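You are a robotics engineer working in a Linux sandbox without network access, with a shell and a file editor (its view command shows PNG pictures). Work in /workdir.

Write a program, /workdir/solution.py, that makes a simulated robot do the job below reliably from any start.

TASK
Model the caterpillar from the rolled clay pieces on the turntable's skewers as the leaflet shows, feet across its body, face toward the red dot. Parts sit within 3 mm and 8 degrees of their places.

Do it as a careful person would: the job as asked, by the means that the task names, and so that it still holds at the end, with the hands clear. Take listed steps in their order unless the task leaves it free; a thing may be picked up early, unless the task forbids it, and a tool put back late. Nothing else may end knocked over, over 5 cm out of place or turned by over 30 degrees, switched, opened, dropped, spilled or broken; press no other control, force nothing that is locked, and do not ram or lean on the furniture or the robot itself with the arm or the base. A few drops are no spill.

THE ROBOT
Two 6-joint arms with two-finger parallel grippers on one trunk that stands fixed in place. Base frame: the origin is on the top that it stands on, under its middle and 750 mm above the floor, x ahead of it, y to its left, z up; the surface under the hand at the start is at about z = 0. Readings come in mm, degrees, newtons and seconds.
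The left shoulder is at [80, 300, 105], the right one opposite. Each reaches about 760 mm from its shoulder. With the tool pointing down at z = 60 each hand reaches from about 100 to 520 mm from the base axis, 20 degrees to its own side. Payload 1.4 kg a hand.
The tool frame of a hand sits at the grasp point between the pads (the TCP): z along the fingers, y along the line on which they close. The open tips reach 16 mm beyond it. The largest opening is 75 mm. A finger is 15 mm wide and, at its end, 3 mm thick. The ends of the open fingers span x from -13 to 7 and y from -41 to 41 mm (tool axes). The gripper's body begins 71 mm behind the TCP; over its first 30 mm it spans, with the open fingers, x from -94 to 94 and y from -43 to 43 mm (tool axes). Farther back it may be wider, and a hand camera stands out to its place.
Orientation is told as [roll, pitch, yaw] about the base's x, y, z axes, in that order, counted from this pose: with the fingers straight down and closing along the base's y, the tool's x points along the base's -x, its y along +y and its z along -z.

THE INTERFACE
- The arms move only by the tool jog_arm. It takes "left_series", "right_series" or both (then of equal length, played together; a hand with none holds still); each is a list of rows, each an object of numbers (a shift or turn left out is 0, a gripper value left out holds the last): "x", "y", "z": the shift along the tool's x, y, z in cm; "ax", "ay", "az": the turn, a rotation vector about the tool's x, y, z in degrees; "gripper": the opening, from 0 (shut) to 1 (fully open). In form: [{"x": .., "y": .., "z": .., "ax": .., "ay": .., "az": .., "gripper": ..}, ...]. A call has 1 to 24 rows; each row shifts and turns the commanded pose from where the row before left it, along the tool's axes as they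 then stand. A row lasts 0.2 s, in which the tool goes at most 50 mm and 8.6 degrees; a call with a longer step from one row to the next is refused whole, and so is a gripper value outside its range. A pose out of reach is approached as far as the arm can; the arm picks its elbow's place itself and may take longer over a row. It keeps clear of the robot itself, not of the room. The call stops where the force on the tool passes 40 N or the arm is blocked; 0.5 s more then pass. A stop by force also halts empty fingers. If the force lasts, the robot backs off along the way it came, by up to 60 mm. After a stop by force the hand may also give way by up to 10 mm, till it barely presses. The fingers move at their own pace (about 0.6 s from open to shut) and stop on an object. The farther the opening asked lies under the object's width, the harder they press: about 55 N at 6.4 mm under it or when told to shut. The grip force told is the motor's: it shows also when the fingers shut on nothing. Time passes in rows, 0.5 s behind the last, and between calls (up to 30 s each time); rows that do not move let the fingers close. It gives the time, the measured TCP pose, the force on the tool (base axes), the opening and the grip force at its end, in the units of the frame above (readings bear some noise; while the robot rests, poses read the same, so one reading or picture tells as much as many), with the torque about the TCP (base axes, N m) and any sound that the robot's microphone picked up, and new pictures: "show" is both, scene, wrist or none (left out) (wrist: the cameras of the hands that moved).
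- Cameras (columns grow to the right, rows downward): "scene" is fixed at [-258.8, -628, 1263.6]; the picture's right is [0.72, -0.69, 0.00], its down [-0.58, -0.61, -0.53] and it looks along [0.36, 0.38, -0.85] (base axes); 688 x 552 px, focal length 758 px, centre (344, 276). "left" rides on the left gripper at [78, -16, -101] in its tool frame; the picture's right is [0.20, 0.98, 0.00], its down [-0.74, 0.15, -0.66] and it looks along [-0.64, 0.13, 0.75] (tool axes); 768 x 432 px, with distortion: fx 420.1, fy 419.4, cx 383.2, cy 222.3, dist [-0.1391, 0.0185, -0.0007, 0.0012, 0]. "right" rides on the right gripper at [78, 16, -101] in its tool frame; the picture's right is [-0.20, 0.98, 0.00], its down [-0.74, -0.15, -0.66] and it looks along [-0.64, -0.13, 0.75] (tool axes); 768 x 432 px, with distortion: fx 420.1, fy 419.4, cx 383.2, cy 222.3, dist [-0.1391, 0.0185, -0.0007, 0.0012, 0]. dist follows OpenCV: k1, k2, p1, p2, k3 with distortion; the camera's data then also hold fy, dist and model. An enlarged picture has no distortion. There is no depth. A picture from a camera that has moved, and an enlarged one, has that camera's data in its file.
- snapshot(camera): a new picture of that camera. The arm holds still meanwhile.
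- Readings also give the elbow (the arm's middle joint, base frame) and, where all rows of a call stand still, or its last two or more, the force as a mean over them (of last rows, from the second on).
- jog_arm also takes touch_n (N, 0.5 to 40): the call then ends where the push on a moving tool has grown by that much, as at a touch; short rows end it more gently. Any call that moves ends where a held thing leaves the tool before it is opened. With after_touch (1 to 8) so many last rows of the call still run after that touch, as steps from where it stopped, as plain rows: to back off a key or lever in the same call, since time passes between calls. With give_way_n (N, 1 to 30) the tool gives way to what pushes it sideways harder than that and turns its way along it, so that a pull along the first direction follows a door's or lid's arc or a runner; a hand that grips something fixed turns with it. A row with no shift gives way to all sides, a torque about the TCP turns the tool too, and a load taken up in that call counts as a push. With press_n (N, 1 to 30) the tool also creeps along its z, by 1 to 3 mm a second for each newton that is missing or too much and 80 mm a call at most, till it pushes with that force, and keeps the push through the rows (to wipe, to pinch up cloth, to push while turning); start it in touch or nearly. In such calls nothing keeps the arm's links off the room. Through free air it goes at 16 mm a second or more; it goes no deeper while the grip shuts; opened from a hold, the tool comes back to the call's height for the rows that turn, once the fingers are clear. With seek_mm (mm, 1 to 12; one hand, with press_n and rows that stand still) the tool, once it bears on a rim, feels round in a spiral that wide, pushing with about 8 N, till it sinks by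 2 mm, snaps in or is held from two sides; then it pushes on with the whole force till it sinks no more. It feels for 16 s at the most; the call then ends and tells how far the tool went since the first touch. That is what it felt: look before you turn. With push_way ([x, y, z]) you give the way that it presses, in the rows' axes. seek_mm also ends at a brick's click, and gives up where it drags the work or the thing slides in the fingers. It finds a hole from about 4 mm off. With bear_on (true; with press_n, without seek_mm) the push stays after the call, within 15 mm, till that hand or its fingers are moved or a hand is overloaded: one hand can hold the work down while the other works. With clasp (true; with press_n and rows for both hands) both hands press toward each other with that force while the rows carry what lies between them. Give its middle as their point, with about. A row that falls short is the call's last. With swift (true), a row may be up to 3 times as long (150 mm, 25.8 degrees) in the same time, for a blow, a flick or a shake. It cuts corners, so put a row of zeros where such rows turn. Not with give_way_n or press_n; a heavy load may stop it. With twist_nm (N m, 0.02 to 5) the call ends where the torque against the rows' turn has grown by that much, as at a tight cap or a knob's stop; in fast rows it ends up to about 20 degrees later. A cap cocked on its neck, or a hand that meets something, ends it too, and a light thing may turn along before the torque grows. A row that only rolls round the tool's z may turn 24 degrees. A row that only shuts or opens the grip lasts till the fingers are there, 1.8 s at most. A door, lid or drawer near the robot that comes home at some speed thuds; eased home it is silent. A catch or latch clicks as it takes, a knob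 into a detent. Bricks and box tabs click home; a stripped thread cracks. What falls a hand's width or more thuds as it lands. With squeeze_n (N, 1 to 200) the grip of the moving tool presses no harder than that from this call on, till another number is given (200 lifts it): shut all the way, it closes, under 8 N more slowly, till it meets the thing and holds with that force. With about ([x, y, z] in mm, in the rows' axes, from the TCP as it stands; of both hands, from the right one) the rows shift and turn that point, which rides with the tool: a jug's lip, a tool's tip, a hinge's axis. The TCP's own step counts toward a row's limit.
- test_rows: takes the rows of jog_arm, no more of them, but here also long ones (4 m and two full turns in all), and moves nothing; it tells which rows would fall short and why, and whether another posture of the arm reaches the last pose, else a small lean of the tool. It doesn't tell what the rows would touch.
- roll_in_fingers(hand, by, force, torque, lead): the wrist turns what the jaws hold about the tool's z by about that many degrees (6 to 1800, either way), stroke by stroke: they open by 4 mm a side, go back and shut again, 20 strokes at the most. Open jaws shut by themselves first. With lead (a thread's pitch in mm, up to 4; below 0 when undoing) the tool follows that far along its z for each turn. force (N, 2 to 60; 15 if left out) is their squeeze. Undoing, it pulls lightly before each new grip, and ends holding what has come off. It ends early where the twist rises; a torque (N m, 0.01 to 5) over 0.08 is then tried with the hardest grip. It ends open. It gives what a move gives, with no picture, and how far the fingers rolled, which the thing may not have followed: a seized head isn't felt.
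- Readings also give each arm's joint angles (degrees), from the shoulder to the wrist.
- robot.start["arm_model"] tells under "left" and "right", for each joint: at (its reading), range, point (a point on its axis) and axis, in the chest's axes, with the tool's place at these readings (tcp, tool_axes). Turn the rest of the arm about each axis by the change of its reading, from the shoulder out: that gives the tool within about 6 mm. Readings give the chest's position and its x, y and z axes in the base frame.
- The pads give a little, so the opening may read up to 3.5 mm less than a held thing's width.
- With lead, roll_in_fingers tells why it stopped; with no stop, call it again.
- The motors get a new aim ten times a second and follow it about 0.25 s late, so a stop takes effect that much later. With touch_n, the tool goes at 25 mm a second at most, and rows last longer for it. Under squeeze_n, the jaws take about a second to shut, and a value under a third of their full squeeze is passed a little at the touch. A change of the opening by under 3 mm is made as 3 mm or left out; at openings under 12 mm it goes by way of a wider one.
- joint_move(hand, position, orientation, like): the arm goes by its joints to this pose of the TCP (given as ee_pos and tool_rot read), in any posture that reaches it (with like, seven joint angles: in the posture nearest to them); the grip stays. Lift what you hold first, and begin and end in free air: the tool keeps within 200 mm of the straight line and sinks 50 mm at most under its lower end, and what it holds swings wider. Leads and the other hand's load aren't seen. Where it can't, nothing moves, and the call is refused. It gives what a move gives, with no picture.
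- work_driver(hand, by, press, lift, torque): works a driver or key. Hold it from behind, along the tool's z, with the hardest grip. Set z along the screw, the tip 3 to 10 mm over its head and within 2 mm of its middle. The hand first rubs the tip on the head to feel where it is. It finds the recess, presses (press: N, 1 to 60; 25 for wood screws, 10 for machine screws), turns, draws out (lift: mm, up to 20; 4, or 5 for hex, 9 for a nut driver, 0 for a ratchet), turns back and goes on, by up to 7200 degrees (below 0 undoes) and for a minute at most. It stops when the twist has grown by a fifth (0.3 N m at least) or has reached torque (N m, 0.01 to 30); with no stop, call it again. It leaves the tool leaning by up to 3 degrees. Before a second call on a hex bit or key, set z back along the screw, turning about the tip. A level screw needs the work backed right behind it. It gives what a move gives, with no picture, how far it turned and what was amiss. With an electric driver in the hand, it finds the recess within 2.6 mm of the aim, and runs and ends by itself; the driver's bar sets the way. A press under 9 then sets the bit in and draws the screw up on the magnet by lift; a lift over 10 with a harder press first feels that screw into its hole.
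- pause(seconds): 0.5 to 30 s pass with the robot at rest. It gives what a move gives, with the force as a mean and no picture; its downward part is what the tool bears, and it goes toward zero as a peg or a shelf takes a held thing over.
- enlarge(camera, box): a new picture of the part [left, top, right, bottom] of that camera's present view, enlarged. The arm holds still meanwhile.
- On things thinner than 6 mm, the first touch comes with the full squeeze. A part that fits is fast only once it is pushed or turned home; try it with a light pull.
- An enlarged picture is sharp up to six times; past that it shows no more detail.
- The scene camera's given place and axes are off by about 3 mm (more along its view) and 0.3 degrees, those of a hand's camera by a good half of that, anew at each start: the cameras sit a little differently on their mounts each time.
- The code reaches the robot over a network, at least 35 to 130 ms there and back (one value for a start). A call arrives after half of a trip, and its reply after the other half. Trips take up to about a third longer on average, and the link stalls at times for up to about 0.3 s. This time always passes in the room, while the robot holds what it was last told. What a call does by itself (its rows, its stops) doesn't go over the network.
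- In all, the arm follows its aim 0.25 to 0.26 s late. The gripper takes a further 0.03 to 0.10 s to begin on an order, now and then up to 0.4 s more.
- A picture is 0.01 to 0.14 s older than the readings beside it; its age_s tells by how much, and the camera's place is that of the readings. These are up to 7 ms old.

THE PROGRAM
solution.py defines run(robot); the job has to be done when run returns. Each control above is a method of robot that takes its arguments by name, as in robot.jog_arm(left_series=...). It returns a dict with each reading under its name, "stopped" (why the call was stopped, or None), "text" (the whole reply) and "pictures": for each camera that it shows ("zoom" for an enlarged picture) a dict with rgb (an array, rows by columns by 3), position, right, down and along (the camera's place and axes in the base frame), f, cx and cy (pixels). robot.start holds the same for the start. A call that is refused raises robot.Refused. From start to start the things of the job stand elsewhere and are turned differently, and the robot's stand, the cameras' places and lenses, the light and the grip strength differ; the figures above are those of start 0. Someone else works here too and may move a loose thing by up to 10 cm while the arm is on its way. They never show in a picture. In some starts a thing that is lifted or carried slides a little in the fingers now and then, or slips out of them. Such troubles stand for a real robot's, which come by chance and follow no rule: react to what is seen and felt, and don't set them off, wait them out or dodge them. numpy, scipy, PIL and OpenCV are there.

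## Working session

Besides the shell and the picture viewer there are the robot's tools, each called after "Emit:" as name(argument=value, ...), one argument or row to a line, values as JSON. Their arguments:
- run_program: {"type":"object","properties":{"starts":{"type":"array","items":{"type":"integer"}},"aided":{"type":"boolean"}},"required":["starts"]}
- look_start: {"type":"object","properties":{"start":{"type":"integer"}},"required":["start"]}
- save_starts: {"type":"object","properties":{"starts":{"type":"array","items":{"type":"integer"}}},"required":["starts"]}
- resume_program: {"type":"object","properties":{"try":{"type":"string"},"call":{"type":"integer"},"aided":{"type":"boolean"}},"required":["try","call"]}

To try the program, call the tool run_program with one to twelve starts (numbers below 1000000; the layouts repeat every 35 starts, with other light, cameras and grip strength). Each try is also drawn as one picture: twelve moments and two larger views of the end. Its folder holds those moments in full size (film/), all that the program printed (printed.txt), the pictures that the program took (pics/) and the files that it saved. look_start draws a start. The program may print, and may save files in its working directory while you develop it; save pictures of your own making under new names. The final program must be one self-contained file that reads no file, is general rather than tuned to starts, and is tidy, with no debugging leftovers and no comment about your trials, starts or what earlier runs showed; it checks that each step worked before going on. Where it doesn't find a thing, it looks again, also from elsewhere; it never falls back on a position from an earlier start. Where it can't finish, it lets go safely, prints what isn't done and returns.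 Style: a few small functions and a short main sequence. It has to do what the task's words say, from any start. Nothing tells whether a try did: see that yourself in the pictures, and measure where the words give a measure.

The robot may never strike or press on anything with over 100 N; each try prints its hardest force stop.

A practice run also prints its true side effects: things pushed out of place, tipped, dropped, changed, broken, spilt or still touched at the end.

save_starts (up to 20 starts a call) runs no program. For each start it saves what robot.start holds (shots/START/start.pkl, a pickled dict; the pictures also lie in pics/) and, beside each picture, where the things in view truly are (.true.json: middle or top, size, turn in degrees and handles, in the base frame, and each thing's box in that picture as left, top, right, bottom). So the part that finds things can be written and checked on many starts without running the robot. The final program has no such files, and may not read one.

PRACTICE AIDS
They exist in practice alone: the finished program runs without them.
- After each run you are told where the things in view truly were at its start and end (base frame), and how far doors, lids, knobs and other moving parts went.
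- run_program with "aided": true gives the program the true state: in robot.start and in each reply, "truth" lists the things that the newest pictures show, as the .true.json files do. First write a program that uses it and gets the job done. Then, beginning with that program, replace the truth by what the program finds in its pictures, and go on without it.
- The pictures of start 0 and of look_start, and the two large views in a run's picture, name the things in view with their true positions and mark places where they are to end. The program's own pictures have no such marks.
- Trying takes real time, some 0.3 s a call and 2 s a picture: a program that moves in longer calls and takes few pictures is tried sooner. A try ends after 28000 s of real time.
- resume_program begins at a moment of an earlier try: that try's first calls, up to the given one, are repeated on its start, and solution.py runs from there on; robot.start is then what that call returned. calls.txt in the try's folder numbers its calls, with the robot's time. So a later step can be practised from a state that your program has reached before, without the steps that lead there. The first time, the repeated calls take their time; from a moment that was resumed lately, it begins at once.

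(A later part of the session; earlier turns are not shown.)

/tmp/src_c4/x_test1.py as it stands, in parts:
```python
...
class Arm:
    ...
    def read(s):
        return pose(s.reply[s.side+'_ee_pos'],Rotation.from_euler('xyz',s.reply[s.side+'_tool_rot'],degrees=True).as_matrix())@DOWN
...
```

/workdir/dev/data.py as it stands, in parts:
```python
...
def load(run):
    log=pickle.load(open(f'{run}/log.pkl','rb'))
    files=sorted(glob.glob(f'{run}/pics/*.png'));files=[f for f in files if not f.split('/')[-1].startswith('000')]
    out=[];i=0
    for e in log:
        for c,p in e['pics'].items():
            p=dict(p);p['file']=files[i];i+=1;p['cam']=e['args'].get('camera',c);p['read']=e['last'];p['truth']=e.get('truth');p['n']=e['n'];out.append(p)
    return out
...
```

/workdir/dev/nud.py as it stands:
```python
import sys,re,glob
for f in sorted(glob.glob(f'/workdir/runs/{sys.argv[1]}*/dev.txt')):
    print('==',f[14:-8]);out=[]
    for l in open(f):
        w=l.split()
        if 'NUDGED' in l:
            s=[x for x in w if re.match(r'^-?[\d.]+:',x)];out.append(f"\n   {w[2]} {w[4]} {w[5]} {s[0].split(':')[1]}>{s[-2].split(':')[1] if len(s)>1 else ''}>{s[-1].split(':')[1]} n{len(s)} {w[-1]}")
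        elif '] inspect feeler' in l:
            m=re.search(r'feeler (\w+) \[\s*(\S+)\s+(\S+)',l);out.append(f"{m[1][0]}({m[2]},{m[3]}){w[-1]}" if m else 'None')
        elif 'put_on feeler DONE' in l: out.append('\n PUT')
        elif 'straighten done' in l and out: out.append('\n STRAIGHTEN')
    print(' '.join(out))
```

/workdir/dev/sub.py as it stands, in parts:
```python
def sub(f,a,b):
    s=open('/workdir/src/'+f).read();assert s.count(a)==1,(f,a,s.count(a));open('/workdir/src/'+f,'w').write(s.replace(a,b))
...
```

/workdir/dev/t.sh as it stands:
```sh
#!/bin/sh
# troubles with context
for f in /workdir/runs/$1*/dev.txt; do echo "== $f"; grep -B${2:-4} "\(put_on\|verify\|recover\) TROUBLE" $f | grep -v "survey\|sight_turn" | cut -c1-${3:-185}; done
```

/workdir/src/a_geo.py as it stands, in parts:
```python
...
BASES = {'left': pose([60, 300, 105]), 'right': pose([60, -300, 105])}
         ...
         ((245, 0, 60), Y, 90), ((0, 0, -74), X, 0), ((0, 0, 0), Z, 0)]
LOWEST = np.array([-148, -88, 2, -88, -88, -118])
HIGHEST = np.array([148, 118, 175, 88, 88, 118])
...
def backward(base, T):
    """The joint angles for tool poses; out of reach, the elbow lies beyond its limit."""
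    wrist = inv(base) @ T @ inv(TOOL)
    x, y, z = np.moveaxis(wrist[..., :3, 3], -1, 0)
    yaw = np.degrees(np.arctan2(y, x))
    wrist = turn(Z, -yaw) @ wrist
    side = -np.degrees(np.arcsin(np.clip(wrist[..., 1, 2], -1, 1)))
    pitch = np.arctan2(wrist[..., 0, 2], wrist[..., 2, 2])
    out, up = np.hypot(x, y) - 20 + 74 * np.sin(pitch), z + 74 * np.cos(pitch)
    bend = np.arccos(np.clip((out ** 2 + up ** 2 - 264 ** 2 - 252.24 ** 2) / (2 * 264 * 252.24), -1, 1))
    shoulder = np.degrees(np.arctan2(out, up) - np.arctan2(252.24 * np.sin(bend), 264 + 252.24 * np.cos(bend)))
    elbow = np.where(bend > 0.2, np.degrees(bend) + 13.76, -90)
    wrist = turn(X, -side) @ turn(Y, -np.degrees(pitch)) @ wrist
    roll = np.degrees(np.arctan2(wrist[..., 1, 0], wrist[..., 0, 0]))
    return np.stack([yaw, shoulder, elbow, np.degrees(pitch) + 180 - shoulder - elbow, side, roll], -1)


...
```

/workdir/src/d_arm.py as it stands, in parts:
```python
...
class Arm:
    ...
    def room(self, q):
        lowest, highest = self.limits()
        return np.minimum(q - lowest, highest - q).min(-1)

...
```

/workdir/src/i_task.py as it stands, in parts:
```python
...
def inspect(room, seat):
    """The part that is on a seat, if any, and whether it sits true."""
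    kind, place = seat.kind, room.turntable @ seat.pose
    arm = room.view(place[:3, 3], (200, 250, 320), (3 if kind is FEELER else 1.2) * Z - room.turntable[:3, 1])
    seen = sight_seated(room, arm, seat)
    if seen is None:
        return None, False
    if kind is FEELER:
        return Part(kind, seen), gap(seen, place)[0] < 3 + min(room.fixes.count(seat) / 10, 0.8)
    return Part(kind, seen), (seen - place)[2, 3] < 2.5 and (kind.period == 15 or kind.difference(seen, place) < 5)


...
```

Emit:
run_program(
  starts=[94,104,35,36,40,41],
  aided=true,
)

```text
start 94: the program ran to its end; ended at 1501 s after 1092 calls; force stops 0; side effects: none; picture: runs/037_start94/film.png
truly, at the start (base frame, mm): modelling turntable middle [376.0, -256.0, 74.0], turned -90.0 degrees; pair of clay feet middle [344.0, 151.0, 14.0], turned 158.0 degrees; grey clay ball middle [288.0, 81.0, 34.0], turned 132.0 degrees; pair of clay feet middle [455.0, 131.0, 17.0], turned 158.0 degrees; red clay ball middle [176.0, 2.0, 22.0], turned -46.0 degrees; yellow clay bobble middle [456.0, -423.0, 19.0], turned 20.0 degrees; pair of clay feet middle [279.0, 181.0, 7.0], turned -51.0 degrees; cream clay ball middle [431.0, -42.0, 29.0], turned -120.0 degrees; yellow clay bobble middle [304.0, -655.0, 19.0], turned 95.0 degrees; pair of clay feet middle [241.0, -87.0, 17.0], turned 76.0 degrees; brown clay ball middle [405.0, 139.0, 25.0], turned -73.0 degrees; yellow clay bobble middle [266.0, -470.0, 19.0], turned 160.0 degrees; blue clay collar middle [191.0, -415.0, 13.0], turned 119.0 degrees; green clay head middle [329.0, -592.0, 35.0], turned 61.0 degrees; red clay feeler middle [476.0, -543.0, 16.0], turned -90.0 degrees; red clay feeler middle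 [188.0, -569.0, 11.0], turned -127.0 degrees
truly, at the end (base frame, mm): modelling turntable middle [376.0, -256.0, 74.0], turned -90.0 degrees; pair of clay feet middle [378.0, -292.0, 53.0], turned 92.0 degrees; grey clay ball middle [372.0, -198.0, 83.0], turned 79.0 degrees; pair of clay feet middle [382.0, -248.0, 53.0], turned 90.0 degrees; red clay ball middle [382.0, -248.0, 81.0], turned -122.0 degrees; yellow clay bobble middle [378.0, -293.0, 105.0], turned 21.0 degrees; pair of clay feet middle [368.0, -331.0, 53.0], turned -87.0 degrees; cream clay ball middle [378.0, -292.0, 78.0], turned 172.0 degrees; yellow clay bobble middle [382.0, -248.0, 112.0], turned 171.0 degrees; pair of clay feet middle [372.0, -198.0, 53.0], turned 92.0 degrees; brown clay ball middle [368.0, -331.0, 74.0], turned 7.0 degrees; yellow clay bobble middle [368.0, -331.0, 99.0], turned 11.0 degrees; blue clay collar middle [371.0, -198.0, 112.0], turned -71.0 degrees; green clay head middle [371.0, -198.0, 143.0], turned -89.0 degrees; red clay feeler middle [373.0, -209.0, 174.0], turned -45.0 degrees; red clay feeler middle [372.0, -184.0, 174.0], turned -55.0 degrees
the right arm cannot reach there; looking again
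the fingers missed the collar; looking again
The caterpillar is done.
built 15 t 1500.8 calls 1069 pics 384

start 104: the program ran to its end; ended at 1068 s after 807 calls; force stops 0; side effects: none; picture: runs/037_start104/film.png
truly, at the start (base frame, mm): modelling turntable middle [376.0, -256.0, 74.0], turned -90.0 degrees; pair of clay feet middle [347.0, 43.0, 17.0], turned -167.0 degrees; grey clay ball middle [171.0, -86.0, 24.0], turned -85.0 degrees; pair of clay feet middle [98.0, 30.0, 7.0], turned 77.0 degrees; red clay ball middle [555.0, -9.0, 22.0], turned 135.0 degrees; yellow clay bobble middle [391.0, -650.0, 19.0], turned -167.0 degrees; pair of clay feet middle [326.0, 108.0, 17.0], turned -128.0 degrees; cream clay ball middle [489.0, 117.0, 29.0], turned -113.0 degrees; yellow clay bobble middle [271.0, -590.0, 19.0], turned -49.0 degrees; pair of clay feet middle [167.0, 56.0, 7.0], turned 4.0 degrees; brown clay ball middle [239.0, 78.0, 25.0], turned 47.0 degrees; yellow clay bobble middle [332.0, -631.0, 19.0], turned -21.0 degrees; blue clay collar middle [208.0, -560.0, 16.0], turned 68.0 degrees; green clay head middle [209.0, -439.0, 35.0], turned -98.0 degrees; red clay feeler middle [485.0, -524.0, 16.0], turned 34.0 degrees; red clay feeler middle [377.0, -628.0, 16.0], turned -110.0 degrees
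truly, at the end (base frame, mm): modelling turntable middle [376.0, -256.0, 74.0], turned -90.0 degrees; pair of clay feet middle [377.0, -292.0, 53.0], turned 92.0 degrees; grey clay ball middle [372.0, -198.0, 83.0], turned -101.0 degrees; pair of clay feet middle [368.0, -331.0, 53.0], turned -89.0 degrees; red clay ball middle [381.0, -248.0, 81.0], turned 148.0 degrees; yellow clay bobble middle [378.0, -293.0, 105.0], turned -123.0 degrees; pair of clay feet middle [371.0, -198.0, 53.0], turned -90.0 degrees; cream clay ball middle [378.0, -293.0, 78.0], turned 138.0 degrees; yellow clay bobble middle [368.0, -330.0, 99.0], turned -78.0 degrees; pair of clay feet middle [381.0, -248.0, 53.0], turned -90.0 degrees; brown clay ball middle [368.0, -331.0, 74.0], turned -58.0 degrees; yellow clay bobble middle [382.0, -247.0, 112.0], turned 10.0 degrees; blue clay collar middle [371.0, -197.0, 112.0], turned 43.0 degrees; green clay head middle [371.0, -197.0, 143.0], turned -91.0 degrees; red clay feeler middle [371.0, -209.0, 174.0], turned -48.0 degrees; red clay feeler middle [371.0, -185.0, 174.0], turned -17.0 degrees
The caterpillar is done.
built 15 t 1067.5 calls 788 pics 248

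start 35: the program ran to its end; ended at 1408 s after 1023 calls; force stops 0; side effects: none; picture: runs/037_start35/film.png
truly, at the start (base frame, mm): modelling turntable middle [376.0, -156.0, 74.0], turned -90.0 degrees; pair of clay feet middle [429.0, 31.0, 17.0], turned -159.0 degrees; grey clay ball middle [372.0, 392.0, 25.0], turned 41.0 degrees; pair of clay feet middle [385.0, 104.0, 17.0], turned 25.0 degrees; red clay ball middle [286.0, 369.0, 23.0], turned 157.0 degrees; yellow clay bobble middle [441.0, -490.0, 19.0], turned 150.0 degrees; pair of clay feet middle [371.0, 176.0, 17.0], turned -155.0 degrees; cream clay ball middle [548.0, 166.0, 19.0], turned -101.0 degrees; yellow clay bobble middle [178.0, -441.0, 9.0], turned 116.0 degrees; pair of clay feet middle [207.0, 77.0, 17.0], turned 146.0 degrees; brown clay ball middle [208.0, 151.0, 25.0], turned 69.0 degrees; yellow clay bobble middle [236.0, -470.0, 19.0], turned -48.0 degrees; blue clay collar middle [266.0, -407.0, 16.0], turned 81.0 degrees; green clay head middle [321.0, -477.0, 35.0], turned -97.0 degrees; red clay feeler middle [466.0, -348.0, 16.0], turned 107.0 degrees; red clay feeler middle [226.0, -343.0, 16.0], turned 73.0 degrees
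truly, at the end (base frame, mm): modelling turntable middle [376.0, -156.0, 74.0], turned -90.0 degrees; pair of clay feet middle [372.0, -97.0, 53.0], turned 92.0 degrees; grey clay ball middle [372.0, -97.0, 83.0], turned 115.0 degrees; pair of clay feet middle [368.0, -231.0, 53.0], turned 90.0 degrees; red clay ball middle [381.0, -147.0, 81.0], turned 86.0 degrees; yellow clay bobble middle [382.0, -148.0, 112.0], turned 154.0 degrees; pair of clay feet middle [378.0, -194.0, 53.0], turned -90.0 degrees; cream clay ball middle [378.0, -193.0, 78.0], turned 19.0 degrees; yellow clay bobble middle [378.0, -193.0, 105.0], turned 105.0 degrees; pair of clay feet middle [382.0, -147.0, 53.0], turned 86.0 degrees; brown clay ball middle [368.0, -230.0, 74.0], turned 9.0 degrees; yellow clay bobble middle [368.0, -231.0, 99.0], turned 15.0 degrees; blue clay collar middle [371.0, -98.0, 112.0], turned 46.0 degrees; green clay head middle [371.0, -97.0, 143.0], turned -91.0 degrees; red clay feeler middle [371.0, -110.0, 174.0], turned -144.0 degrees; red clay feeler middle [373.0, -85.0, 174.0], turned -73.0 degrees
the feet does not lie as it did; looking again
The caterpillar is done.
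built 15 t 1407.5 calls 999 pics 306

start 36: the program ran to its end; ended at 1445 s after 1020 calls; force stops 0; side effects: none; picture: runs/037_start36/film.png
truly, at the start (base frame, mm): modelling turntable middle [365.0, -152.0, 74.0], turned -91.0 degrees; pair of clay feet middle [199.0, 211.0, 17.0], turned 172.0 degrees; grey clay ball middle [375.0, 184.0, 34.0], turned -153.0 degrees; pair of clay feet middle [232.0, 143.0, 17.0], turned 37.0 degrees; red clay ball middle [481.0, 183.0, 32.0], turned 161.0 degrees; yellow clay bobble middle [191.0, -336.0, 19.0], turned -144.0 degrees; pair of clay feet middle [200.0, 9.0, 17.0], turned 128.0 degrees; cream clay ball middle [276.0, 372.0, 20.0], turned 36.0 degrees; yellow clay bobble middle [437.0, -427.0, 19.0], turned -114.0 degrees; pair of clay feet middle [371.0, 255.0, 14.0], turned 27.0 degrees; brown clay ball middle [132.0, 120.0, 16.0], turned -95.0 degrees; yellow clay bobble middle [389.0, -354.0, 19.0], turned 152.0 degrees; blue clay collar middle [177.0, -441.0, 14.0], turned 39.0 degrees; green clay head middle [262.0, -523.0, 35.0], turned 3.0 degrees; red clay feeler middle [207.0, -529.0, 16.0], turned 93.0 degrees; red clay feeler middle [405.0, -516.0, 16.0], turned -58.0 degrees
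truly, at the end (base frame, mm): modelling turntable middle [365.0, -152.0, 74.0], turned -91.0 degrees; pair of clay feet middle [356.0, -227.0, 53.0], turned 89.0 degrees; grey clay ball middle [362.0, -95.0, 83.0], turned 170.0 degrees; pair of clay feet middle [362.0, -94.0, 53.0], turned -92.0 degrees; red clay ball middle [371.0, -144.0, 81.0], turned -174.0 degrees; yellow clay bobble middle [371.0, -144.0, 112.0], turned -99.0 degrees; pair of clay feet middle [367.0, -189.0, 53.0], turned 88.0 degrees; cream clay ball middle [367.0, -189.0, 78.0], turned -82.0 degrees; yellow clay bobble middle [356.0, -227.0, 99.0], turned -100.0 degrees; pair of clay feet middle [371.0, -144.0, 53.0], turned 90.0 degrees; brown clay ball middle [357.0, -227.0, 74.0], turned 163.0 degrees; yellow clay bobble middle [367.0, -189.0, 105.0], turned 93.0 degrees; blue clay collar middle [361.0, -94.0, 112.0], turned 172.0 degrees; green clay head middle [362.0, -94.0, 143.0], turned -88.0 degrees; red clay feeler middle [362.0, -81.0, 174.0], turned 176.0 degrees; red clay feeler middle [363.0, -106.0, 174.0], turned -38.0 degrees
the turntable is not where it was; looking again
The caterpillar is done.
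built 15 t 1444.7 calls 996 pics 333

start 40: the program ran to its end; ended at 1524 s after 1132 calls; force stops 0; side effects: none; picture: runs/037_start40/film.png
truly, at the start (base frame, mm): modelling turntable middle [376.0, -56.0, 74.0], turned -90.0 degrees; pair of clay feet middle [285.0, 267.0, 17.0], turned -93.0 degrees; grey clay ball middle [201.0, 239.0, 34.0], turned -94.0 degrees; pair of clay feet middle [489.0, 287.0, 17.0], turned -16.0 degrees; red clay ball middle [66.0, 153.0, 23.0], turned 29.0 degrees; yellow clay bobble middle [379.0, -358.0, 19.0], turned 139.0 degrees; pair of clay feet middle [202.0, 340.0, 17.0], turned 162.0 degrees; cream clay ball middle [321.0, 209.0, 29.0], turned -54.0 degrees; yellow clay bobble middle [198.0, 3.0, 19.0], turned -60.0 degrees; pair of clay feet middle [411.0, 277.0, 17.0], turned 10.0 degrees; brown clay ball middle [434.0, 188.0, 25.0], turned 92.0 degrees; yellow clay bobble middle [404.0, -220.0, 19.0], turned -90.0 degrees; blue clay collar middle [363.0, -269.0, 16.0], turned 93.0 degrees; green clay head middle [424.0, -481.0, 25.0], turned 166.0 degrees; red clay feeler middle [245.0, -382.0, 16.0], turned 77.0 degrees; red clay feeler middle [480.0, -271.0, 16.0], turned 111.0 degrees
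truly, at the end (base frame, mm): modelling turntable middle [376.0, -56.0, 74.0], turned -90.0 degrees; pair of clay feet middle [372.0, 2.0, 53.0], turned -92.0 degrees; grey clay ball middle [372.0, 2.0, 83.0], turned -126.0 degrees; pair of clay feet middle [378.0, -93.0, 53.0], turned -90.0 degrees; red clay ball middle [382.0, -47.0, 81.0], turned -77.0 degrees; yellow clay bobble middle [377.0, -93.0, 105.0], turned -118.0 degrees; pair of clay feet middle [367.0, -131.0, 53.0], turned -90.0 degrees; cream clay ball middle [378.0, -93.0, 78.0], turned -19.0 degrees; yellow clay bobble middle [382.0, -47.0, 112.0], turned 2.0 degrees; pair of clay feet middle [382.0, -48.0, 53.0], turned 86.0 degrees; brown clay ball middle [368.0, -131.0, 74.0], turned 127.0 degrees; yellow clay bobble middle [368.0, -130.0, 99.0], turned 45.0 degrees; blue clay collar middle [372.0, 2.0, 112.0], turned 43.0 degrees; green clay head middle [372.0, 2.0, 143.0], turned -91.0 degrees; red clay feeler middle [373.0, 13.0, 174.0], turned 106.0 degrees; red clay feeler middle [373.0, -12.0, 174.0], turned -165.0 degrees
The caterpillar is done.
built 15 t 1524.1 calls 1105 pics 355

start 41: the program ran to its end; ended at 1098 s after 794 calls; force stops 0; side effects: none; picture: runs/037_start41/film.png
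truly, at the start (base frame, mm): modelling turntable middle [376.0, -56.0, 74.0], turned -90.0 degrees; pair of clay feet middle [247.0, 226.0, 17.0], turned 61.0 degrees; grey clay ball middle [344.0, 222.0, 34.0], turned -166.0 degrees; pair of clay feet middle [499.0, 211.0, 17.0], turned 15.0 degrees; red clay ball middle [432.0, 310.0, 32.0], turned 17.0 degrees; yellow clay bobble middle [481.0, -261.0, 19.0], turned 134.0 degrees; pair of clay feet middle [181.0, 39.0, 12.0], turned 132.0 degrees; cream clay ball middle [207.0, 326.0, 29.0], turned 86.0 degrees; yellow clay bobble middle [426.0, -387.0, 19.0], turned -169.0 degrees; pair of clay feet middle [500.0, 303.0, 17.0], turned -159.0 degrees; brown clay ball middle [305.0, 381.0, 15.0], turned -64.0 degrees; yellow clay bobble middle [208.0, -272.0, 19.0], turned 87.0 degrees; blue clay collar middle [311.0, -434.0, 16.0], turned -169.0 degrees; green clay head middle [205.0, -353.0, 35.0], turned -131.0 degrees; red clay feeler middle [422.0, -350.0, 16.0], turned -110.0 degrees; red clay feeler middle [251.0, -330.0, 16.0], turned 90.0 degrees
truly, at the end (base frame, mm): modelling turntable middle [376.0, -56.0, 74.0], turned -90.0 degrees; pair of clay feet middle [372.0, 2.0, 53.0], turned -91.0 degrees; grey clay ball middle [371.0, 2.0, 83.0], turned 146.0 degrees; pair of clay feet middle [382.0, -48.0, 53.0], turned 90.0 degrees; red clay ball middle [381.0, -47.0, 81.0], turned -113.0 degrees; yellow clay bobble middle [367.0, -131.0, 99.0], turned -63.0 degrees; pair of clay feet middle [368.0, -131.0, 53.0], turned 90.0 degrees; cream clay ball middle [378.0, -92.0, 78.0], turned 41.0 degrees; yellow clay bobble middle [382.0, -48.0, 112.0], turned -34.0 degrees; pair of clay feet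 middle [377.0, -93.0, 53.0], turned -89.0 degrees; brown clay ball middle [368.0, -131.0, 74.0], turned 40.0 degrees; yellow clay bobble middle [378.0, -93.0, 105.0], turned -123.0 degrees; blue clay collar middle [372.0, 3.0, 112.0], turned 132.0 degrees; green clay head middle [372.0, 3.0, 143.0], turned -89.0 degrees; red clay feeler middle [372.0, -9.0, 174.0], turned -165.0 degrees; red clay feeler middle [372.0, 15.0, 174.0], turned -135.0 degrees
The caterpillar is done.
built 15 t 1097.7 calls 767 pics 229
```

```bash
cd /workdir; python3 dev/nud.py 037; sh dev/t.sh 037 3 170 | head -40
```

```text
== 037_start104

 PUT T(-0.2,-1.2)2 
 PUT T(-1.5,0.2)0/3 T(-0.3,-0.3)0/3
== 037_start35

 PUT F(-2.5,-4.)8 
   v239] y+ l-50/0 -4.0,1.4>-0.1,4.8>1.8,4.9 n7 9 F(-5.2,0.3)9 
   v252] x+ l-60/0 -5.9,1.9>1.4,0.4>1.6,-0.3 n9 0 F(0.8,-3.7)7 
   v263] y+ l-50/0 -3.5,-1.1>-0.0,-1.2>1.9,-0.4 n7 1 T(0.3,1.2)1 
 PUT T(0.2,-1.)7/1 F(0.6,-3.7)7/1 
   v297] y+ r-30/-8 -4.0,-0.1>1.2,-0.7>1.8,-0.5 n7 2/0 T(0.6,1.8)2/0 T(0.2,-0.2)2/0
== 037_start36

 PUT F(2.7,3.3)9 
   v247] y- r40/0 -3.5,2.5>1.3,2.9>1.6,3.0 n7 7 F(3.,-1.7)7 
   v258] x- r-40/0 -3.0,1.7>1.3,4.1>2.1,4.3 n7 7 F(-0.8,-3.8)7 
   v270] y+ r50/0 -3.2,-0.2>-0.0,0.3>1.7,-0.1 n8 0 F(-0.6,-3.9)7 
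   v281] y+ r50/0 -4.0,0.6>0.7,-0.1>1.4,0.5 n7 1 T(-1.1,0.9)1 
 PUT F(-0.9,-2.9)7/5 
   v307] y+ r40/8 -2.6,0.4>1.2,-0.3>2.0,-0.4 n8 7/2 T(-0.6,1.6)7/2 F(-1.1,-3.9)7/2 
   v324] y+ r-40/-8 -4.8,1.8>0.6,2.2>1.4,2.0 n8 2/2 T(-1.5,1.4)2/2 T(-0.5,1.8)2/2
== 037_start40

 PUT F(-4.9,3.5)11 
   v240] x+ l-40/0 -5.4,4.4>1.0,2.9>1.6,2.8 n8 7 F(1.,3.6)7 
   v253] y- l-40/0 -3.6,1.9>0.7,0.3>1.9,0.1 n9 3 F(-6.3,-3.1)11 
   v267] x+ l-40/0 -7.4,-1.5>1.0,-3.7>2.6,-4.0 n10 10 F(3.2,-3.8)10 
   v277] y+ l-40/0 -3.4,-2.9>-0.3,-1.8>1.6,-1.8 n6 7 T(3.2,0.6)7 
 PUT F(-2.5,-1.8)7/5 
   v304] x+ r-40/0 -2.2,-1.7>1.2,-3.7>1.6,-3.7 n5 7/8 F(1.7,-4.)7/8 
   v318] y+ r-50/0 -4.9,-0.7>1.1,-1.9>2.0,-1.8 n10 7/3 T(2.,1.7)7/3 F(3.4,0.9)7/3 
   v334] x- r-50/0 -3.0,-0.8>1.3,3.0>2.2,4.5 n7 8/3 F(-0.8,-3.9)8/3 
   v346] y+ r-40/0 -4.5,1.3>1.4,-0.6>2.3,-1.4 n8 7/3 T(3.3,1.4)7/3 T(1.8,1.4)7/3
== 037_start41

 PUT T(0.2,0.6)0 
 PUT T(-1.5,-0.9)0/2 T(0.1,0.5)0/2
== 037_start94

 PUT T(2.6,-0.9)5 
 PUT F(1.3,3.7)6/7 
   v296] y- r19/16 -3.8,0.7>-0.3,1.7>1.6,-2.1 n7 6/7 F(-3.1,-1.3)6/7 
   v306] x+ r-30/0 -1.9,-0.8>0.9,-0.8>1.8,-1.1 n6 6/4 T(2.1,-2.2)6/4 F(2.9,-1.2)6/4 
   v322] x- r-30/0 -2.9,0.5>0.1,1.1>2.7,-2.9 n7 7/4 F(-1.1,3.9)7/4 
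   v335] y- r-19/-16 -4.3,-2.1>0.3,-1.9>3.6,-2.6 n9 7/12 F(-1.1,-3.6)7/12 
   v345] y+ r-29/-16 -3.8,2.4>-0.9,2.5>1.8,2.8 n6 3/12 T(-1.4,1.8)3/12 F(5.,-3.8)3/12 
   v363] x- r-30/0 -5.9,3.3>1.1,3.4>1.5,3.3 n9 4/8 F(-1.4,-3.4)3/8 
   v375] y+ r19/16 -3.4,1.6>0.9,1.5>2.9,1.2 n8 3/5 T(-1.,3.)3/5 T(-1.9,1.6)3/5
== /workdir/runs/037_start104/dev.txt
== /workdir/runs/037_start35/dev.txt
[129 t204 v41]    examine feet q0.98 m2 at [357.8 103.7  17.1] tilt 0 moved [-2.2 -2.3  0.6] 29.6 true [385.0, 104.0, 17.0] 0 25.0
[129 t204 v41] best_grasp feet 6.1 right pitch -30 slant -0 54.0
[132 t212 v42]    approach feet q0.06 m0 at [360.5 104.3  18.1] tilt 1 moved [2.7 0.6 1.6] 1.2 true [371.0, 176.0, 17.0] 0 -155.0
[132 t212 v42] put_on TROUBLE Trouble the feet does not lie as it did ['put_on', 'fetch', 'take_up', 'grasp', 'approach']
== /workdir/runs/037_start36/dev.txt
[384 t585 v111]    measure_load cream ball q0.93 m0 at [154.9 187.1 208.5] tilt 2 moved [-0.1  0.   0. ] 2.9 true [367.0, -185.0, 158.0] 11 31.0
== /workdir/runs/037_start40/dev.txt
== /workdir/runs/037_start41/dev.txt
== /workdir/runs/037_start94/dev.txt
[213 t331 v71]    approach feet q0.88 m2 at [265.2 181.2   9. ] tilt 1 moved [-0.3  1.9  2.5] 0.5 true [279.0, 181.0, 7.0] 0 -51.0
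[216 t334 v71]       straight 2 3 err [0.1 0.4 1.8] 0.4deg F [-0.6 -2.9 -0.7] 29.1
[218 t337 v71]       straight 1 2 err [0.2 0.2 0.2] 0.3deg F [-1.8 -2.2 -1.5] 29.1
[219 t339 v71] put_on TROUBLE OutOfReach the right arm cannot reach there ['put_on', 'fetch', 'take_up', 'straight', 'straight']
--
[626 t938 v220]    approach collar q0.96 m2 at [ 195.7 -421.1   12.2] tilt 33 moved [ 0.8 -1.5 -1.1] 1.1 true [191.0, -415.0, 13.0] 33 119.0
[627 t940 v220]       straight 2 1 err [-0.5 -0.4 -1. ] 0.3deg F [-0.5 -0.5  0. ] 49.9
[630 t943 v220]       straight 1 3 err [-3.2  4.4 17.4] 0.5deg F [-0.5 -1.3  0.1] 49.9
[632 t945 v220] put_on TROUBLE Trouble the fingers missed the collar ['put_on', 'fetch', 'take_up', 'grasp']
```

View /workdir/runs/037_start35/film.png

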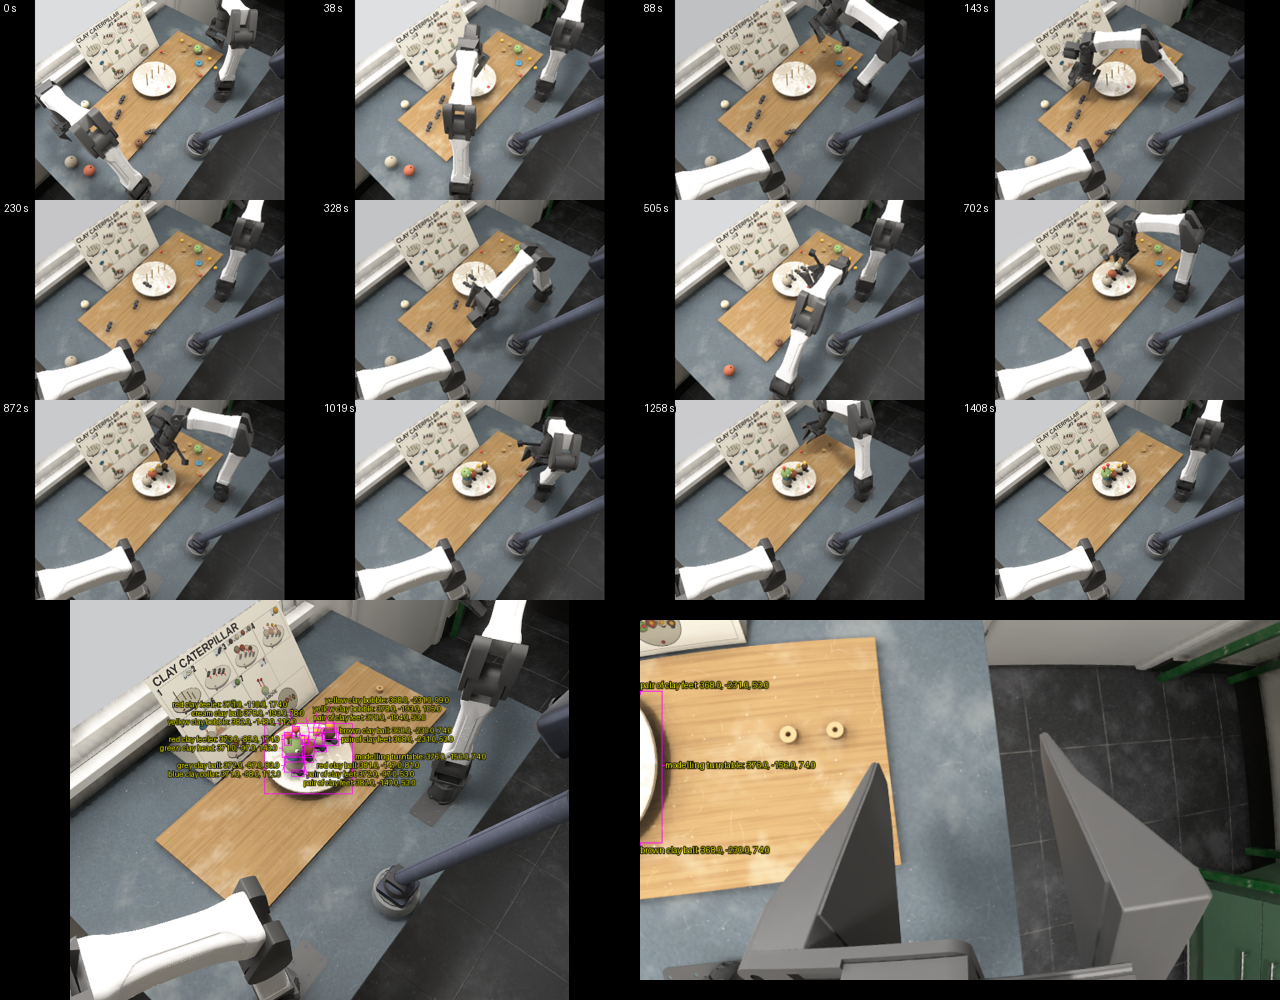

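```bash
cd /workdir; grep -A12 "^\[219 " runs/037_start94/dev.txt | cut -c1-170; echo; grep -B3 -A3 "^\[630 " runs/037_start94/dev.txt | cut -c1-200; echo; grep -B6 -A3 "sight_turntable TROUBLE" runs/037_start36/dev.txt | cut -c1-200; grep -c . runs/037*/dev.txt; grep -h "STOP\|SOUND" runs/037*/dev.txt | cut -c1-150
```

```text
[219 t339 v71] put_on TROUBLE OutOfReach the right arm cannot reach there ['put_on', 'fetch', 'take_up', 'straight', 'straight']
[251 t389 v85] survey 8 red b 0.67 [172  -4] feele 0.65 [ 498 -536] cream 0.64 [428 -40] bobbl 0.64 [ 272 -472] bobbl 0.63 [ 460 -418] colla 0.56 [ 196 -418] grey  0.54 [
[252 t400 v85] best_rest [ 252.1 -598.8   30.3] pitch -20 slant 0 tilt 0
[256 t410 v85]       straight 1 3 err [ 0.   0.4 -0.9] 0.2deg F [-0.5  0.9 -0.2] 19.2
[260 t417 v86] sight_turntable [ 0.5  0.6 -0.7  0.2  0.  -0.1]
[261 t417 v87]    sight_seated feet q0.14 m0 at [ 370.2 -330.3   52.2] tilt 0 moved [-0.  -0.3  0.4] 2.4 true [378.0, -292.0, 53.0] 0 92.0
[261 t417 v87] inspect feet False None 
[263 t420 v88] sight_turntable [-0.7  0.3 -0.3 -0.1  0.2  0.2]
[264 t420 v89]    sight_seated feet q0.86 m1 at [ 370.5 -196.2   51.8] tilt 0 moved [ 1.3 -0.2 -0.6] 1.3 true [372.0, -198.0, 53.0] 0 92.0
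[264 t420 v89] inspect feet True [ 0.2  1.3 -0.6 -0.2 -0.   1.3] 
[266 t424 v90] sight_turntable [ 0.5  0.9 -0.4  0.   0.2  0.1]
[267 t424 v91]    sight_seated feet q0.84 m1 at [ 382.8 -247.    51.2] tilt 0 moved [ 1.  -0.1 -1. ] 0.2 true [382.0, -248.0, 53.0] 0 90.0
[267 t424 v91] inspect feet True [ 0.2  1.  -1.  -0.1 -0.1  0.2] 

[622 t928 v219] best_grasp collar 2.4 right pitch 12 slant 8 40.0
[626 t938 v220]    approach collar q0.96 m2 at [ 195.7 -421.1   12.2] tilt 33 moved [ 0.8 -1.5 -1.1] 1.1 true [191.0, -415.0, 13.0] 33 119.0
[627 t940 v220]       straight 2 1 err [-0.5 -0.4 -1. ] 0.3deg F [-0.5 -0.5  0. ] 49.9
[630 t943 v220]       straight 1 3 err [-3.2  4.4 17.4] 0.5deg F [-0.5 -1.3  0.1] 49.9
[632 t945 v220] put_on TROUBLE Trouble the fingers missed the collar ['put_on', 'fetch', 'take_up', 'grasp']
[667 t998 v236] survey 3 feele 0.64 [ 498 -534] colla 0.55 [ 198 -426] head 0.53 [ 340 -594]
[670 t1013 v237] sight_turntable [-0.5  2.8 -0.2  0.2  0.2 -0.1]

[377 t572 v109]       straight 2 2 err [-0.7 -0.5 -1.2] 0.5deg F [0.1 0.6 0.2] 50.2
[378 t573 v109]       straight 1 1 err [0.2 0.  0.1] 0.7deg F [0.4 0.  0.6] 50.2
[381 t576 v110]    measure_load cream ball q0.94 m0 at [272.8 383.1  60.7] tilt 28 moved [ 0.2 -0.   0. ] 6.7 true [273.0, 372.0, 61.0] 37 36.0
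[381 t576 v110] best_seating pitch -31 slant 21 9.0
[381 t576 v110] best_seating pitch -31 slant 21 9.0
[384 t585 v111]    measure_load cream ball q0.93 m0 at [154.9 187.1 208.5] tilt 2 moved [-0.1  0.   0. ] 2.9 true [367.0, -185.0, 158.0] 11 31.0
[385 t585 v112] sight_turntable TROUBLE Trouble the turntable is not where it was ['sight_turntable']
[385 t585 v112] sight_seat TROUBLE Trouble the turntable is not where it was ['sight_seat', 'sight_turntable']
[385 t585 v112] put_on TROUBLE Trouble the turntable is not where it was ['put_on', 'thread_on', 'sight_seat', 'sight_turntable']
[412 t629 v123] survey 6 feele 0.65 [ 428 -492] bobbl 0.65 [ 448 -412] bobbl 0.64 [ 200 -324] bobbl 0.62 [ 398 -340] brown 0.55 [134 130] colla 0.51 [ 190 -440]
runs/037_start104/dev.txt:387
runs/037_start35/dev.txt:495
runs/037_start36/dev.txt:537
runs/037_start40/dev.txt:574
runs/037_start41/dev.txt:389
runs/037_start94/dev.txt:563
```

```bash
cd /workdir; python3 - <<'EOF'
exec(open('dev/sub.py').read())
sub('a_geo.py',"LOWEST = np.array([-148, -88, 2, -88, -88, -118])","LOWEST = np.array([-148, -88, 23, -88, -88, -118])  # the elbow is kept short of the full stretch")
sub('a_geo.py',"elbow = np.where(bend > 0.2, np.degrees(bend) + 13.76, -90)","elbow = np.degrees(bend) + 13.76")
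sub('i_task.py',"< 3 + min(room.fixes.count(seat) / 10, 0.8)","< 3 + room.fixes.count(seat) / 25")
EOF
./mk.sh; cat > /tmp/q.py <<'EOF'
exec(open('/workdir/dev/off.py').read())
import glob
for d in sorted(glob.glob('/workdir/runs/03[37]*')):
    try: L=pickle.load(open(d+'/log.pkl','rb'))
    except: continue
    q=np.array([backward(BASES[e['side']],e['reading']) for e in L]);i=np.argsort(q[:,2])[:4]
    print(d[14:],[(int(k),L[k]['tag'],round(q[k,2],1)) for k in i])
EOF
python3 /tmp/q.py | sed 's/np.float64//g'
```

```text
1703 solution.py
033_start104 [(68, 'calibrate', (17.7)), (62, 'calibrate', (24.2)), (9, 'calibrate', (34.6)), (4, 'calibrate', (41.6))]
033_start73 [(9, 'calibrate', (29.0)), (7, 'calibrate', (34.1)), (356, 'nudge', (41.1)), (355, 'nudge', (41.3))]
033_start79 [(35, 'sight_turntable', (39.3)), (34, 'measure_load', (39.3)), (70, 'approach', (43.6)), (106, 'measure_load', (45.5))]
033_start84 [(9, 'calibrate', (28.9)), (94, 'measure_load', (35.8)), (308, 'sight_seated', (40.6)), (307, 'sight_seat', (40.6))]
033_start94 [(24, 'calibrate', (36.1)), (20, 'calibrate', (39.7)), (25, 'calibrate', (40.8)), (21, 'calibrate', (52.5))]
033_start96 [(95, 'measure_load', (30.6)), (3, 'calibrate', (38.8)), (4, 'calibrate', (42.6)), (329, 'nudge', (44.0))]
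037_start104 [(5, 'calibrate', (26.5)), (7, 'calibrate', (33.5)), (98, 'measure_load', (36.6)), (110, 'measure_load', (37.1))]
037_start35 [(3, 'calibrate', (35.6)), (70, 'examine', (44.9)), (71, 'examine', (44.9)), (33, 'measure_load', (45.1))]
037_start36 [(111, 'measure_load', (25.0)), (112, 'sight_turntable', (25.0)), (6, 'calibrate', (38.1)), (7, 'calibrate', (44.1))]
037_start40 [(107, 'measure_load', (28.2)), (119, 'measure_load', (33.1)), (57, 'sight_turntable', (44.7)), (56, 'measure_load', (44.7))]
037_start41 [(105, 'sight_turntable', (37.2)), (104, 'measure_load', (37.2)), (45, 'sight_turntable', (42.6)), (44, 'measure_load', (42.6))]
037_start94 [(6, 'calibrate', (30.6)), (60, 'measure_load', (36.2)), (7, 'calibrate', (37.7)), (2, 'calibrate', (39.1))]
```

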